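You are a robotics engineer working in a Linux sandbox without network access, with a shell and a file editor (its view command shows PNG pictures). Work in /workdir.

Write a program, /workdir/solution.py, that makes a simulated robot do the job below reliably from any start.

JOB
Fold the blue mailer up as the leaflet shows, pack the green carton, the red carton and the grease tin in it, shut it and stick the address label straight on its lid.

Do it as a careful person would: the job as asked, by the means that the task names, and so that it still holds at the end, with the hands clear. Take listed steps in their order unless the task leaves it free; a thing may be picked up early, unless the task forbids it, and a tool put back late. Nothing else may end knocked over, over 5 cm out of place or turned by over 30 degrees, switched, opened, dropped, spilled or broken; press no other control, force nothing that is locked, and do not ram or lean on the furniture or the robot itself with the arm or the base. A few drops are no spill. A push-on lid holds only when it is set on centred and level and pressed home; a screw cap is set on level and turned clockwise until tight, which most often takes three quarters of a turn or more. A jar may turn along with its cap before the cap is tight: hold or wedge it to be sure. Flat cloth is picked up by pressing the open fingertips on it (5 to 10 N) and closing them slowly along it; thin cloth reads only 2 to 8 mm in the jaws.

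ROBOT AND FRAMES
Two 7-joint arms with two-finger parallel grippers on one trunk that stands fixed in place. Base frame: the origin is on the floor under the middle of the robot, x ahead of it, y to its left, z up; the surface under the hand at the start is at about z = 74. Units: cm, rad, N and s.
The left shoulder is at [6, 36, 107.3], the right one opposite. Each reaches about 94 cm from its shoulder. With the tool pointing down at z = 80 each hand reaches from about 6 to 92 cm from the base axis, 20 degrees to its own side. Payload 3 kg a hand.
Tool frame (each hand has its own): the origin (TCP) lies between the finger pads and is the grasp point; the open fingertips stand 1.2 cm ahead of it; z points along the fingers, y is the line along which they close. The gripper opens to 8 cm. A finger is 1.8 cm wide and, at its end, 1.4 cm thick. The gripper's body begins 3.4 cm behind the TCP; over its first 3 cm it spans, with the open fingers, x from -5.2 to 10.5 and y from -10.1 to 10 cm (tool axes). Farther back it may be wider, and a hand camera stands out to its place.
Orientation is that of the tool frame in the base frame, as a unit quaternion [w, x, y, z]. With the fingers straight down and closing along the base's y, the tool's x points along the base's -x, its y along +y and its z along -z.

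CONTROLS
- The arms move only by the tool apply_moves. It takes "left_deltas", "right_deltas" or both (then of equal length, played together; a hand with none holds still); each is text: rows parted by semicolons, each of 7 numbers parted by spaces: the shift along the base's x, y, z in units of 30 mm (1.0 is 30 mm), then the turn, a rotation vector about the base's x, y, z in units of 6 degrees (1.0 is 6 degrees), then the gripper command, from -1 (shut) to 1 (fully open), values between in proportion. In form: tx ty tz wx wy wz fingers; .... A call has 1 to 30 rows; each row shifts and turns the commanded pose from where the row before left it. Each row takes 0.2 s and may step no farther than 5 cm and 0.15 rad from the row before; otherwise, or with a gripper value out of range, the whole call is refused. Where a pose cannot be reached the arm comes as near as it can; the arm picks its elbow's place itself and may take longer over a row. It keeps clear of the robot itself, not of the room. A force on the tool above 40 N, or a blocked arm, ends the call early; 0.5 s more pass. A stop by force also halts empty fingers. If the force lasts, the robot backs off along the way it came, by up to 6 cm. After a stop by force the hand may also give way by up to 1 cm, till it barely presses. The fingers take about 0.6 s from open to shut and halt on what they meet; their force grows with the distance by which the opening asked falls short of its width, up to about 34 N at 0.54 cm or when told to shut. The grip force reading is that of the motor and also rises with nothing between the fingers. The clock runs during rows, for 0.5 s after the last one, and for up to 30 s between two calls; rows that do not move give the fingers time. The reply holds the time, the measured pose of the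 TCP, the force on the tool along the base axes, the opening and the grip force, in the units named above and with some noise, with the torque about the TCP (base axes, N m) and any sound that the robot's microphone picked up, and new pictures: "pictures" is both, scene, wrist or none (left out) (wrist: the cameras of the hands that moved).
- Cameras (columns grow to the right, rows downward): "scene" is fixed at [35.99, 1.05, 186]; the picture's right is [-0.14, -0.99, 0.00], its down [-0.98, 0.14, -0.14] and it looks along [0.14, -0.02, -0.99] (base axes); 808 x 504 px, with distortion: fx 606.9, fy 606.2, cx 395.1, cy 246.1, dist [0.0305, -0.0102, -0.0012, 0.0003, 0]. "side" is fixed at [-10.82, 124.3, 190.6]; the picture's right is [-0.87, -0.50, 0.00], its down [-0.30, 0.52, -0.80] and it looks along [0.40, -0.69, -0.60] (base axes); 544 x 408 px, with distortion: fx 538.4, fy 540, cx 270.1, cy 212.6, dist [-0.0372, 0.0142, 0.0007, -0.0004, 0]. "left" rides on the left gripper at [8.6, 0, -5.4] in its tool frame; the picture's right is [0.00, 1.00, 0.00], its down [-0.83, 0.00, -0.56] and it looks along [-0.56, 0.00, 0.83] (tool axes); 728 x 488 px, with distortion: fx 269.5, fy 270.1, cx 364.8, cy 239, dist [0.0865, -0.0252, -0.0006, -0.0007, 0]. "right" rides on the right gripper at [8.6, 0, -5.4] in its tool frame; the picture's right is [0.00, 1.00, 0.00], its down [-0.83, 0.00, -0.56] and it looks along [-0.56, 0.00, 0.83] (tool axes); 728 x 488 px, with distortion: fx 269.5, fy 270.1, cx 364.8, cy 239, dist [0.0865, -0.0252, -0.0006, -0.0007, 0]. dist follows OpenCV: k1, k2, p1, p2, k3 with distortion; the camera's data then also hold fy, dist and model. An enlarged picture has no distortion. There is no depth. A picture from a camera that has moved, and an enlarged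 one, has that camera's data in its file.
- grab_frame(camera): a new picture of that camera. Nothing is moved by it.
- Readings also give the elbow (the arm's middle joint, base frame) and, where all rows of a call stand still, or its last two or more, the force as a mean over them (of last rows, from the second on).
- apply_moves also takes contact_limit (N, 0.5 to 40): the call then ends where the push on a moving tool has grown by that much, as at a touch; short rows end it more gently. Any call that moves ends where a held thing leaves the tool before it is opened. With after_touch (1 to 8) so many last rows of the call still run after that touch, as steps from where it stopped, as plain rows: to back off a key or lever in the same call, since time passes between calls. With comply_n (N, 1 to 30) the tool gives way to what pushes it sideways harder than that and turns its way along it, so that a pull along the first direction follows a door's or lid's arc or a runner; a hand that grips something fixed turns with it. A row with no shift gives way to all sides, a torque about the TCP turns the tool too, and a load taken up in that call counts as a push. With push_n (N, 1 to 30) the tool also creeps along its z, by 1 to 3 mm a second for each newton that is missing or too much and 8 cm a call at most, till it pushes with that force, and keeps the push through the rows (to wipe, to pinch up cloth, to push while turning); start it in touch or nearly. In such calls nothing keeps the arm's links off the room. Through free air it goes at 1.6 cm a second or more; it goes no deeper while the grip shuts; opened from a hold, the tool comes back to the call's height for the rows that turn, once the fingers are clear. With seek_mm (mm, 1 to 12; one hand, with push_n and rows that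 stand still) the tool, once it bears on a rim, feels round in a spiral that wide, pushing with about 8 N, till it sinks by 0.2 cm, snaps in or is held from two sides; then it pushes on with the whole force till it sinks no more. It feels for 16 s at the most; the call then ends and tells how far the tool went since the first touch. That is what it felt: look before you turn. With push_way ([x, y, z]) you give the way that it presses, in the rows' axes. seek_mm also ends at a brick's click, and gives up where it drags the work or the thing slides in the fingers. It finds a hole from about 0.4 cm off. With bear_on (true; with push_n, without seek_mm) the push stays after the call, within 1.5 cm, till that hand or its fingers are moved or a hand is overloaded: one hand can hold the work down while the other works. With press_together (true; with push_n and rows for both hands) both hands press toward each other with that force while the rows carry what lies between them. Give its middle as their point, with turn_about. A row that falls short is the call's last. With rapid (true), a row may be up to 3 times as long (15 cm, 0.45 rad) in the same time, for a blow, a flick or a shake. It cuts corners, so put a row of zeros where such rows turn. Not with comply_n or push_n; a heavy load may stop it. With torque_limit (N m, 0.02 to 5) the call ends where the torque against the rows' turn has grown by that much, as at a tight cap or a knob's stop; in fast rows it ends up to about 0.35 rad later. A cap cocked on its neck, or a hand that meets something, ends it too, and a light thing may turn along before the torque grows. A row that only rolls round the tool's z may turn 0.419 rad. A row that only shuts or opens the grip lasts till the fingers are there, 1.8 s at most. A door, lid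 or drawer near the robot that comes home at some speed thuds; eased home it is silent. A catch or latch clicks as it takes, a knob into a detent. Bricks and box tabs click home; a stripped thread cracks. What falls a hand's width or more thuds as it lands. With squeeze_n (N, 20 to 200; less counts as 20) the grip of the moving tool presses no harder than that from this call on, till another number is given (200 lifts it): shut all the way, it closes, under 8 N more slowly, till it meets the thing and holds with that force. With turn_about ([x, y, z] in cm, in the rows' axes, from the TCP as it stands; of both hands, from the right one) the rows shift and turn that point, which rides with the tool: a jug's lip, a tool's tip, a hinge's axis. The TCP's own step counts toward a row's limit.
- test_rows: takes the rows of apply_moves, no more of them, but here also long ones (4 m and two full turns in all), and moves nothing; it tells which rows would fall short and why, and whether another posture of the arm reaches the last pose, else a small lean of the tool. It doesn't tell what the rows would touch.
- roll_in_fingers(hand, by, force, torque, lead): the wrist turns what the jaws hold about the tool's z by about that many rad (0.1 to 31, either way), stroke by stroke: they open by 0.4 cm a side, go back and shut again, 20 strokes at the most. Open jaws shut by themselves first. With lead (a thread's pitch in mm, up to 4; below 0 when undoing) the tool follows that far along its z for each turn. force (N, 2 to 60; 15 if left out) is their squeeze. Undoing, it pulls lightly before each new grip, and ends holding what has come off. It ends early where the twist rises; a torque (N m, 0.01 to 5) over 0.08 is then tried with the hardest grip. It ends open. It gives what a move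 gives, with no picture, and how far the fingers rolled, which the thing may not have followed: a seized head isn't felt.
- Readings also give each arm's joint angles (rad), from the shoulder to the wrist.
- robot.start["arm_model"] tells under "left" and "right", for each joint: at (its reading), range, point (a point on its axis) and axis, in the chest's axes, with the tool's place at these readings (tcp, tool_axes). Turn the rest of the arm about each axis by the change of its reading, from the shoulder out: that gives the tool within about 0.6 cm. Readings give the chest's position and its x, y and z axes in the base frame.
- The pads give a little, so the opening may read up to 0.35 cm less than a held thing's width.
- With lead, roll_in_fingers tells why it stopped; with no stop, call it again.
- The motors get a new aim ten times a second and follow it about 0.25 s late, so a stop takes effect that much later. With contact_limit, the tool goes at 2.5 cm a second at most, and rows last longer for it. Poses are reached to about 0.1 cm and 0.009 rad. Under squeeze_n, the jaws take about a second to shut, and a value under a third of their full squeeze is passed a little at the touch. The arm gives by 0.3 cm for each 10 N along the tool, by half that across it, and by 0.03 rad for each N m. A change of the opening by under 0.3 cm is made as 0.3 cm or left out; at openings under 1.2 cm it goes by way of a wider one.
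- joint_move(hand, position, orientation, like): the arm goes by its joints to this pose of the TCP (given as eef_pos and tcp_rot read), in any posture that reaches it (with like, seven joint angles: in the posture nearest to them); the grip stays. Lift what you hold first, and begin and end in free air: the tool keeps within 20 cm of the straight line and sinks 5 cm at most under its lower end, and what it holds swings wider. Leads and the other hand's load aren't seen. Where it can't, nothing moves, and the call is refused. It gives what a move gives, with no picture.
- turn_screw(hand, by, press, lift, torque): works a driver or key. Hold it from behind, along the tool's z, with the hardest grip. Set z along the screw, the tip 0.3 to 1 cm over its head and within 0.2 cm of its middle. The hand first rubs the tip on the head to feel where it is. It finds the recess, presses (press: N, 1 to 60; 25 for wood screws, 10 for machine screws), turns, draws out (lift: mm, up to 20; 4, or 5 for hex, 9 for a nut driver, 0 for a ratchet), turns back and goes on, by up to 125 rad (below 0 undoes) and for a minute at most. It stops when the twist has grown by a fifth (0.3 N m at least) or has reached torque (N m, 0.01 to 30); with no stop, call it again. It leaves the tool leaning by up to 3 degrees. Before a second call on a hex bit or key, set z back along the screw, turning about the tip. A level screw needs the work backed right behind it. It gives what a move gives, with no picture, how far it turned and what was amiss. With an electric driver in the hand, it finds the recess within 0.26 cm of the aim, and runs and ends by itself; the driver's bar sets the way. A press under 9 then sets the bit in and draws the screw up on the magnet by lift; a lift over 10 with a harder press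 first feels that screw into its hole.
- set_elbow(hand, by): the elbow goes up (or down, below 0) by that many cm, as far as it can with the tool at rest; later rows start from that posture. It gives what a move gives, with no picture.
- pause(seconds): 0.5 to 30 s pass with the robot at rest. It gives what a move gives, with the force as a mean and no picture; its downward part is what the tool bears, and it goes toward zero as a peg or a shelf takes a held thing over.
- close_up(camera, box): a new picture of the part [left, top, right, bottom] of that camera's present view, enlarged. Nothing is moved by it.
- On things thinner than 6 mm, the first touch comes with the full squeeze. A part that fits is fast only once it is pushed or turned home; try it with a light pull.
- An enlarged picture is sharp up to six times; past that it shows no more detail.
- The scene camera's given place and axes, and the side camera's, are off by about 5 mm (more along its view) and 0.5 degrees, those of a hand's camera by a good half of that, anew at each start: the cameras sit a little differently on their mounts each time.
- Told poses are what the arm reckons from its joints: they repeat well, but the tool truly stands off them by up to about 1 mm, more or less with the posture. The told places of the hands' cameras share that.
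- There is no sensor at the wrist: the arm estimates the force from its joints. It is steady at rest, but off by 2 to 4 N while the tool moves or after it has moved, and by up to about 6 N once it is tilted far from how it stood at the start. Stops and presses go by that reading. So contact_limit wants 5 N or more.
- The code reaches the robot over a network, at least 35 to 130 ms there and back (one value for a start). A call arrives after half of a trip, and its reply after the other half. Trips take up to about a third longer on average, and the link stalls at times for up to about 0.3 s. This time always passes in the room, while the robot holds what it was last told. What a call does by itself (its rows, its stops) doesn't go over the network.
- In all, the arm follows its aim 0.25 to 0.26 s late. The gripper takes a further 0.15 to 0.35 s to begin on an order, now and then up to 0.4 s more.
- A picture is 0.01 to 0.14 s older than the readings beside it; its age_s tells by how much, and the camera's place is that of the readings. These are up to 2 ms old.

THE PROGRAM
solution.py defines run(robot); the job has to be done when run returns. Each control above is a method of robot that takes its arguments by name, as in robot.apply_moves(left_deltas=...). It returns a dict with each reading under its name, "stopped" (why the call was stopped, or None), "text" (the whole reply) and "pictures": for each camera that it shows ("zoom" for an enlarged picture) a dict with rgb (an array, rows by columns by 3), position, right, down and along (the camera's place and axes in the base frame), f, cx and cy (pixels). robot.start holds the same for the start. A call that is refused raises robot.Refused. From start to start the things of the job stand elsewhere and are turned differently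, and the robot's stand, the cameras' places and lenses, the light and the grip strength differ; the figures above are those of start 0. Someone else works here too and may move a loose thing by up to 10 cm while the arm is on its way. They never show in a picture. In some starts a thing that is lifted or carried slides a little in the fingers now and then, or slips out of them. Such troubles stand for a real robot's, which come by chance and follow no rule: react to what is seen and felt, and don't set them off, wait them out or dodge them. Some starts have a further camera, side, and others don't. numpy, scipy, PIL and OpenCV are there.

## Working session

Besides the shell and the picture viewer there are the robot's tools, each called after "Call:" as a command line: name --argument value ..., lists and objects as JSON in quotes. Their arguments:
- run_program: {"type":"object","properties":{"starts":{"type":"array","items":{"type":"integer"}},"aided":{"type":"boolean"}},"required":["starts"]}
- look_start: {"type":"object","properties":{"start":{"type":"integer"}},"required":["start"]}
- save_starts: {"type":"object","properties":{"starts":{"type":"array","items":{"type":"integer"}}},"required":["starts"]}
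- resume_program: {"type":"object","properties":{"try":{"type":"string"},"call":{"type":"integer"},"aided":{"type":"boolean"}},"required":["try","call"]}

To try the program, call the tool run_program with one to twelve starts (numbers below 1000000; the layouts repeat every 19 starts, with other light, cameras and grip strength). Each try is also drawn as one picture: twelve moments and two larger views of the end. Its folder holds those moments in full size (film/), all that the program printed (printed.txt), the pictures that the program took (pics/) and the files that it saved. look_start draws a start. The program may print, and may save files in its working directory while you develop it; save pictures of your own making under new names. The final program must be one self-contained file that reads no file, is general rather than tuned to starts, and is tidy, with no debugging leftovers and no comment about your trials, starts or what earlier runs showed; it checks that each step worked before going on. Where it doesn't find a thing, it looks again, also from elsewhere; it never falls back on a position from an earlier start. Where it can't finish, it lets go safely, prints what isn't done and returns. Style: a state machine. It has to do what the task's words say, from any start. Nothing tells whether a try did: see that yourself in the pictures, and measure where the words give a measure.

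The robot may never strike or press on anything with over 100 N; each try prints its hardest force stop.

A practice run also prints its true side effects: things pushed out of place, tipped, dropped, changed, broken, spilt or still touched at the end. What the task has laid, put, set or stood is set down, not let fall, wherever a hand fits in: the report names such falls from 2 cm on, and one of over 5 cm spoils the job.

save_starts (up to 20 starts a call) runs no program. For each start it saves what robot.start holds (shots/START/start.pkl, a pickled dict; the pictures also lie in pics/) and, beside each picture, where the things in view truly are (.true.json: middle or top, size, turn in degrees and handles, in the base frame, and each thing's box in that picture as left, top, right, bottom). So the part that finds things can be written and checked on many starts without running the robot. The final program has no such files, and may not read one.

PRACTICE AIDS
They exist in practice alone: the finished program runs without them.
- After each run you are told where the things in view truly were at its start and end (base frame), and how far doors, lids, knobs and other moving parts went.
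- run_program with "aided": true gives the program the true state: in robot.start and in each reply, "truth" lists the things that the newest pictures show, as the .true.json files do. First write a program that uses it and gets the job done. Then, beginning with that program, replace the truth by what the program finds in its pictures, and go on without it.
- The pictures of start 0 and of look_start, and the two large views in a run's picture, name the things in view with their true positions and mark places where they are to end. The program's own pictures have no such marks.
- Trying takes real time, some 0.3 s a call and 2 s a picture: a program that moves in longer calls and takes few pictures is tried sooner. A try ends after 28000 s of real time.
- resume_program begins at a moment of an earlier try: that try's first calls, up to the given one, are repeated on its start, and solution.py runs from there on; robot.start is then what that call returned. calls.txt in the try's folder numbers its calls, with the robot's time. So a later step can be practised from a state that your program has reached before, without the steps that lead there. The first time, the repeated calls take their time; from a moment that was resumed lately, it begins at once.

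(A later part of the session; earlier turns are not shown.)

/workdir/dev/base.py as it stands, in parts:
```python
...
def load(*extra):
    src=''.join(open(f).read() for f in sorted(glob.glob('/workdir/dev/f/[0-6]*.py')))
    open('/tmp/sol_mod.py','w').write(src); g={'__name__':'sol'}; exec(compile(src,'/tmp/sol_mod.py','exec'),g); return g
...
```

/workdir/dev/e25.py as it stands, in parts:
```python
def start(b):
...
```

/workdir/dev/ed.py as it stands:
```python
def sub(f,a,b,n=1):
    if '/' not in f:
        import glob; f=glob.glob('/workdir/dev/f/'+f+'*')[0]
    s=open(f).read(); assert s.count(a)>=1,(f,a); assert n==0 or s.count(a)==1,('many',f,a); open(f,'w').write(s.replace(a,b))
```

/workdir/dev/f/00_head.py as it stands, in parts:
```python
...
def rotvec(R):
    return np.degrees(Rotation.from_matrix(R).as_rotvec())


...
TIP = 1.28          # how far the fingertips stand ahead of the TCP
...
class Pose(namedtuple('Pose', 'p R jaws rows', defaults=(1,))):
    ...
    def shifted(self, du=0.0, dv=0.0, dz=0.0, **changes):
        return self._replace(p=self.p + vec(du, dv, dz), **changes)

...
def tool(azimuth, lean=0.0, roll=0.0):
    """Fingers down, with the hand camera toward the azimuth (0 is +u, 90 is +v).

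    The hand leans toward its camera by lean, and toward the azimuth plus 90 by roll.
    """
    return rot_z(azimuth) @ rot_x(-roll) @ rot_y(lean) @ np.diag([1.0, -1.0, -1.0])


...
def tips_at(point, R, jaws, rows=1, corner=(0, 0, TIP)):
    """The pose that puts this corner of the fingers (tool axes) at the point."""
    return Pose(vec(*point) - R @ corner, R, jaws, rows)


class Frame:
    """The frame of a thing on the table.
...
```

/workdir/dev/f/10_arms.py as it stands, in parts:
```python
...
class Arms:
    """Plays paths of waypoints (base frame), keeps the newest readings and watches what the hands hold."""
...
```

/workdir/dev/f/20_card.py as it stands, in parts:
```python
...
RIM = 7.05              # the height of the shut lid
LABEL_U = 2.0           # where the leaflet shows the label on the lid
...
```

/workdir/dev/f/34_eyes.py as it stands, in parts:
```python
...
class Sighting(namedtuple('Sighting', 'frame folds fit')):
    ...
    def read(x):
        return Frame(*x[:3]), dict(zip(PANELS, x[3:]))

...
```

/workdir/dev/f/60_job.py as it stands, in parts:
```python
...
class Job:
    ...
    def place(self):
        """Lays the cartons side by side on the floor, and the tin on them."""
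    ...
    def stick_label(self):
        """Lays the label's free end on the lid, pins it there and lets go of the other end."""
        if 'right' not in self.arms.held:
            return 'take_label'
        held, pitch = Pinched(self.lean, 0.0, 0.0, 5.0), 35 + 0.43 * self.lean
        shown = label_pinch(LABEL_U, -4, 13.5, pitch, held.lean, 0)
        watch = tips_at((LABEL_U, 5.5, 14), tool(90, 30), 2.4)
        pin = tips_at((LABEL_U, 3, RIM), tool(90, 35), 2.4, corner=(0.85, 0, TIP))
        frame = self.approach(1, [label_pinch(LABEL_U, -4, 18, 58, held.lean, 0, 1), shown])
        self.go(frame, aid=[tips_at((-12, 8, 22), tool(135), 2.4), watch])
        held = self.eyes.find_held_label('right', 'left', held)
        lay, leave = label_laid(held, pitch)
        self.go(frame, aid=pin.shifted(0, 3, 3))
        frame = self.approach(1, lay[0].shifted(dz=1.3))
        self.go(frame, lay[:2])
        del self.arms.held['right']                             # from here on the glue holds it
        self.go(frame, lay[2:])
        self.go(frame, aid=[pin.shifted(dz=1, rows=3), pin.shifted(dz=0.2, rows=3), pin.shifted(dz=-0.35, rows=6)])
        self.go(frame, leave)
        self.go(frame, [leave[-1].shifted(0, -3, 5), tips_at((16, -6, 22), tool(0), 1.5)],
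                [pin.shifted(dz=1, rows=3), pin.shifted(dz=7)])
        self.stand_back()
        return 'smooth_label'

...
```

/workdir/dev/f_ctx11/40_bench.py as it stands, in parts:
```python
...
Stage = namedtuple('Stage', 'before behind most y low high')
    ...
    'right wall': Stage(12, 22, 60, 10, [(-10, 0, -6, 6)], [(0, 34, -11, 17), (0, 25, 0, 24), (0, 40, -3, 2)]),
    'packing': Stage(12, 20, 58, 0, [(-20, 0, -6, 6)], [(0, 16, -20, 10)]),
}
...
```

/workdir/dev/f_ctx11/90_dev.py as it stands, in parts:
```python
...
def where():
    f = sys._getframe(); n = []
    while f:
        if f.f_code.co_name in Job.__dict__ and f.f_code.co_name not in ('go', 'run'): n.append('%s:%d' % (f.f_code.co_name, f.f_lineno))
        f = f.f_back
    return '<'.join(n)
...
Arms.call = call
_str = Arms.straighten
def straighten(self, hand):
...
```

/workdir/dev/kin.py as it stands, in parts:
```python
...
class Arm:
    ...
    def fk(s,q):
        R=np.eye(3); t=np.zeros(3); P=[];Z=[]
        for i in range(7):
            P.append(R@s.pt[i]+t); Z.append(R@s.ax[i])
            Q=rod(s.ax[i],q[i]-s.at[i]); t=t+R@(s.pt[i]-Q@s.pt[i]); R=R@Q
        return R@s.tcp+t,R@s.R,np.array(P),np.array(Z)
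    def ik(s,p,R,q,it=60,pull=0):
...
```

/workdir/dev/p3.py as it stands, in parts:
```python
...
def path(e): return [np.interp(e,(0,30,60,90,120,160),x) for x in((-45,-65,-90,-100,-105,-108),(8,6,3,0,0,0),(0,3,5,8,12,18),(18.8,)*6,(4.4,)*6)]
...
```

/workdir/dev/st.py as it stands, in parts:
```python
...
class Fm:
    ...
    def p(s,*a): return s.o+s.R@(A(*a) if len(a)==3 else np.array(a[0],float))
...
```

```bash
cd /workdir; grep -n "pin = \|watch = " dev/f_ctx11/60_job.py; cat > dev/k9.py <<'E'
import sys; sys.path.insert(0,'/workdir/dev')
for f in ('00_head','10_arms','20_card','50_moves'): exec(open('/workdir/dev/f/%s.py'%f).read())
Rot=Rotation
exec(open('/workdir/dev/kin.py').read())
np.set_printoptions(precision=2,suppress=True,linewidth=200)
A=Arm('left'); print(A.rg.T)
q=A.at.copy(); q[3]=A.rg[3,0]; a,R,P,Z=A.fk(q); print('max wrist', np.linalg.norm(P[5]-P[1]), 'wrist in tool', (P[5]-a)@R, P[1])
w=(P[5]-a)@R; sh=P[1]
for x,y in ((58,-.7),(58.6,.1),(57,0),(56,0)):
  F=Frame(x,y,-90)
  print(x,y,[(az,l,round(np.linalg.norm((lambda P:P.p+P.R@w)(F.place(tips_at((2,3,RIM),tool(az,l),2.4,corner=(.85,0,TIP))))-sh),1)) for az in (90,110) for l in (20,25,30,35)])
E
python3 dev/k9.py; python3 - <<'E'
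import pickle,glob
for s in (0,1,2,5,13):
    try:
        S=pickle.load(open(f'/workdir/shots/{s}/start.pkl','rb')); print(s,S['chest position'],S['arm_model']['left']['point'][1])
    except Exception as e: print(e)
E
```

```text
548:        pin = tips_at((LABEL_U, 2.3, RIM), tool(90, 30), 2.4, corner=(0.85, 0, TIP))
[[-2.86 -1.73 -2.86  0.1  -2.86 -0.58 -3.65]
 [ 2.86  1.73  2.86  3.04  2.86  3.12  2.08]]
max wrist 70.77684259827538 wrist in tool [  8.8    0.33 -20.7 ] [  6.   36.  107.3]
58 -0.7 [(90, 20, np.float64(80.6)), (90, 25, np.float64(82.0)), (90, 30, np.float64(83.4)), (90, 35, np.float64(84.7)), (110, 20, np.float64(77.5)), (110, 25, np.float64(78.7)), (110, 30, np.float64(79.9)), (110, 35, np.float64(81.0))]
58.6 0.1 [(90, 20, np.float64(80.7)), (90, 25, np.float64(82.2)), (90, 30, np.float64(83.6)), (90, 35, np.float64(84.9)), (110, 20, np.float64(77.7)), (110, 25, np.float64(78.9)), (110, 30, np.float64(80.1)), (110, 35, np.float64(81.2))]
57 0 [(90, 20, np.float64(79.4)), (90, 25, np.float64(80.8)), (90, 30, np.float64(82.2)), (90, 35, np.float64(83.5)), (110, 20, np.float64(76.3)), (110, 25, np.float64(77.5)), (110, 30, np.float64(78.7)), (110, 35, np.float64(79.8))]
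56 0 [(90, 20, np.float64(78.5)), (90, 25, np.float64(79.9)), (90, 30, np.float64(81.3)), (90, 35, np.float64(82.7)), (110, 20, np.float64(75.4)), (110, 25, np.float64(76.6)), (110, 30, np.float64(77.8)), (110, 35, np.float64(78.9))]
0 [-0.0, 0.0, 107.3] [6.0, 36.0, 0.0]
1 [-0.0, 0.01, 107.3] [6.0, 36.0, 0.0]
2 [-0.0, 0.0, 107.3] [6.0, 36.0, 0.0]
5 [-0.01, -0.01, 107.32] [6.0, 36.0, 0.0]
13 [0.02, -0.0, 107.29] [6.0, 36.0, 0.0]
```

```bash
cd /workdir; cat > dev/k9.py <<'E'
import sys; sys.path.insert(0,'/workdir/dev')
for f in ('00_head','10_arms','20_card','50_moves'): exec(open('/workdir/dev/f/%s.py'%f).read())
Rot=Rotation
exec(open('/workdir/dev/kin.py').read())
np.set_printoptions(precision=2,suppress=True,linewidth=200)
A=Arm('left'); sh=np.array([6,36,107.3])
for q3 in (.1,.3,.47,.6,.8,1.):
    q=A.at.copy(); q[3]=q3; a,R,P,Z=A.fk(q); print(q3, np.linalg.norm(P[5]-sh).round(1), end='; ')
print()
def best(P):
    # nearest wrist distance over the joint 7 circle that leaves joint 6 axis perpendicular...
    out=[]
    for k in range(12):
        q=A.ik(P.p,P.R,np.array([0,.4,0,1.2,.4,1.2,-1.9])+np.random.default_rng(k).normal(0,.3,7)*(k>0),80)
        if q is not None: out.append(q)
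    if not out: return None
    return round(max(q[3] for q in out),2), round(np.linalg.norm(A.fk(out[0])[2][5]-sh),1)
for x,y in ((58,-.7),(58.6,.1),(57,0),(56,0)):
  F=Frame(x,y,-90)
  print(x,y,*[(az,l,*map(float,best(F.place(tips_at((2,3,RIM),tool(az,l),2.4,corner=(.85,0,TIP)))) or ())) for az in (90,110) for l in (20,25,30,35)])
E
python3 dev/k9.py
```

```text
0.1 70.7; 0.3 71.7; 0.47 71.9; 0.6 71.8; 0.8 71.0; 1.0 69.4; 
58 -0.7 (90, 20, 1.39, 64.5) (90, 25, 1.27, 66.2) (90, 30, 1.14, 68.0) (90, 35, 0.96, 69.8) (110, 20, 1.49, 62.8) (110, 25, 1.41, 64.2) (110, 30, 1.33, 65.5) (110, 35, 1.24, 66.8)
58.6 0.1 (90, 20, 1.38, 64.6) (90, 25, 1.26, 66.4) (90, 30, 1.12, 68.1) (90, 35, 0.95, 69.9) (110, 20, 1.48, 63.0) (110, 25, 1.4, 64.3) (110, 30, 1.32, 65.7) (110, 35, 1.22, 67.0)
57 0 (90, 20, 1.46, 63.3) (90, 25, 1.36, 65.0) (90, 30, 1.23, 66.8) (90, 35, 1.09, 68.6) (110, 20, 1.56, 61.6) (110, 25, 1.49, 63.0) (110, 30, 1.41, 64.3) (110, 35, 1.32, 65.7)
56 0 (90, 20, 1.51, 62.4) (90, 25, 1.41, 64.2) (90, 30, 1.3, 65.9) (90, 35, 1.16, 67.7) (110, 20, 1.6, 61.2) (110, 25, 1.53, 62.1) (110, 30, 1.46, 63.4) (110, 35, 1.38, 64.8)
```

```bash
cd /workdir; cat >> dev/k9.py <<'E'
F=Frame(58,-.7,-90)
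pin=tips_at((2,3,RIM),tool(90,35),2.4,corner=(.85,0,TIP))
for P in (pin,pin.shifted(0,3,3),tips_at((2, 5.5, 14), tool(90, 30), 2.4)): print(F.place(P).p, best(F.place(P)))
E
python3 dev/k9.py | tail -3; sed -n '345,356p' runs/104_start32/calls.txt | cut -c1-260; ls runs/104_start32 runs/104_start32/film
```

```text
[61.04 -2.7  82.59] (np.float64(0.96), np.float64(69.8))
[64.04 -2.7  85.59] None
[64.14 -2.7  89.11] (np.float64(0.83), np.float64(70.8))
345 680.4 s apply_moves
346 680.5 s grab_frame
347 682.4 s apply_moves
348 683.8 s apply_moves
349 683.9 s close_up
350 683.9 s grab_frame
351 684.0 s grab_frame
352 686.5 s apply_moves
353 688.7 s apply_moves
354 689.9 s apply_moves
355 690.7 s apply_moves
356 691.4 s apply_moves
runs/104_start32:
calls.txt
film
film.png
log.txt
looks.jsonl
pics
printed.txt
solution.py

runs/104_start32/film:
00_0s.png
01_26s.png
02_69s.png
03_99s.png
04_143s.png
05_203s.png
06_270s.png
07_334s.png
08_419s.png
09_524s.png
10_652s.png
11_752s.png
```

```bash
cd /workdir; python3 - <<'E'
import sys; sys.path.insert(0,'dev')
from ed import sub
sub('60',"watch = tips_at((LABEL_U, 5.5, 14), tool(90, 30), 2.4)","watch = tips_at((LABEL_U, 5, 14), tool(105, 27), 2.4)")
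sub('60',"tool(90, 35), 2.4, corner=(0.85, 0, TIP))","tool(105, 25 + 0.29 * held.lean), 2.4, corner=(0.85, 0, TIP))")
sub('60',"aid=pin.shifted(0, 3, 3))","aid=pin.shifted(0, 2, 3))")
sub('40',"'packing': Stage(12, 20, 58, 0,","'packing': Stage(12, 20, 57, 0,")
sub('90',"_str = Arms.straighten","""ROWS = open('rows.jsonl', 'w')
_play = Arms.play
def play(self, rows, **k):
    for h, ps in rows.items():
        ROWS.write(json.dumps(dict(h=h, n=NC[0] + 1, w=where().replace('<run', ''), q=self.now[h + '_joint angles'], P=[[*p.p.round(2), *rotvec(p.R).round(2)] for p in ps])) + '\\n')
    ROWS.flush(); return _play(self, rows, **k)
Arms.play = play
_str = Arms.straighten""")
E
cat >> dev/k9.py <<'E'
for x in (57,58.6):
  F=Frame(x,0,-90)
  for l in (25,35):
    pin=tips_at((2,3,RIM),tool(105,l),2.4,corner=(.85,0,TIP))
    print(x,l,[best(F.place(P)) for P in (pin,pin.shifted(0,2,3),pin.shifted(dz=7),tips_at((2, 5, 14), tool(105, 27), 2.4))])
E
python3 dev/k9.py | tail -4 | sed 's/np.float64//g'; awk '/== place/{c++} c==2' runs/104_start34/log.txt | grep -v ^STATE | cut -c1-200 | head -8;  awk '/== place/{c++} c==3' runs/104_start34/log.txt | grep -v ^STATE | cut -c1-200 | head -20; grep -B7 -m1 REFUSED runs/104_start34/log.txt | grep -v ^STATE| cut -c1-200
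```

```text
57 25 [((1.45), (63.5)), ((1.35), (65.2)), ((1.45), (63.5)), ((1.27), (66.3))]
57 35 [((1.26), (66.5)), ((1.13), (68.1)), ((1.27), (66.4)), ((1.27), (66.3))]
58.6 25 [((1.36), (64.9)), ((1.25), (66.6)), ((1.37), (64.9)), ((1.16), (67.8))]
58.6 35 [((1.15), (67.9)), ((0.99), (69.5)), ((1.16), (67.8)), ((1.16), (67.8))]
== place call 195
REFUSED the red carton has slipped out of the left hand
TROUBLE the red carton has slipped out of the left hand
== recover call 196
#197 t=427 withdraw:1796 | l e0.09 F3,1,-2 o6.26 el19,26 
#198 t=428 withdraw:1796 | l e0.07 F0,2,-1 o6.26 el18,27 
#199 t=430 withdraw:1796 | l e0.11 F1,1,0 o6.26 el8,37 
#200 t=434 withdraw:1799 | l e0.04 F2,1,0 o6.26 el12,38 | r e0.06 F1,-2,1 o4.49 el12,-36 
== place call 204
== pick call 204
      FIND red carton 3 None ([50.8, 14.6, 74.8], 180.0, 0)
#208 t=436 pick:1532 | l e0.02 F2,1,1 o6.26 el12,38 | r e0.09 F0,-1,0 o4.49 el12,-36 
#212 t=440 pick:1532 | l e0.05 F0,1,3 o6.26 el20,27 | r e0.11 F0,-1,1 o4.49 el23,-36 
#215 t=443 pick:1532 | l e0.06 F2,0,2 o6.26 el12,38 | r e0.12 F-1,0,1 o4.49 el12,-36 
      FIND red carton 5 (array([50.78, 14.64, 75.74]), np.float64(-180.3)) ([50.8, 14.6, 74.8], 180.0, 0)
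#216 t=447 hover_over:1565 | l e0.05 F2,1,0 o6.26 el15,29 
      FIND red carton 2 (array([50.98, 14.58, 75.35]), np.float64(-180.1)) ([50.8, 14.6, 74.8], 180.0, 0)
#219 t=448 hover_over:1565 | l e0.05 F0,1,1 o6.26 el20,25 
      FIND red carton 2 (array([50.94, 14.57, 75.45]), np.float64(-180.4)) ([50.8, 14.6, 74.8], 180.0, 0)
#222 t=450 pick:1541 | l e0.05 F-2,1,2 o6.26 el22,23 
#223 t=452 pick:1542 | l e0.07 F0,0,1 o6.26 el23,22 
#224 t=454 pick:1544 | l e0.06 F0,0,0 o4.83 el23,22 
#225 t=456 pick:1546 | l e0.03 F1,0,-1 o4.83 el18,26 
      FIND red carton 2 (array([56.05, 34.48, 76.32]), np.float64(-183.4)) ([56.0, 34.5, 75.6], 177.0, 0)
#192 t=417 pick:1541 | l e0.11 F-1,0,2 o6.23 el25,31 
#193 t=419 pick:1542 | l e0.11 F0,1,1 o6.23 el27,31 
#194 t=421 pick:1544 | l e0.12 F0,1,1 o4.83 el27,31 
#195 t=423 pick:1546 | l e0.13 F0,2,-2 o4.83 el20,33 
== place call 195
REFUSED the red carton has slipped out of the left hand
```

```bash
cd /workdir; dev/mk.sh 90_dev.py 91_truth.py
```

```text
(no output)
```

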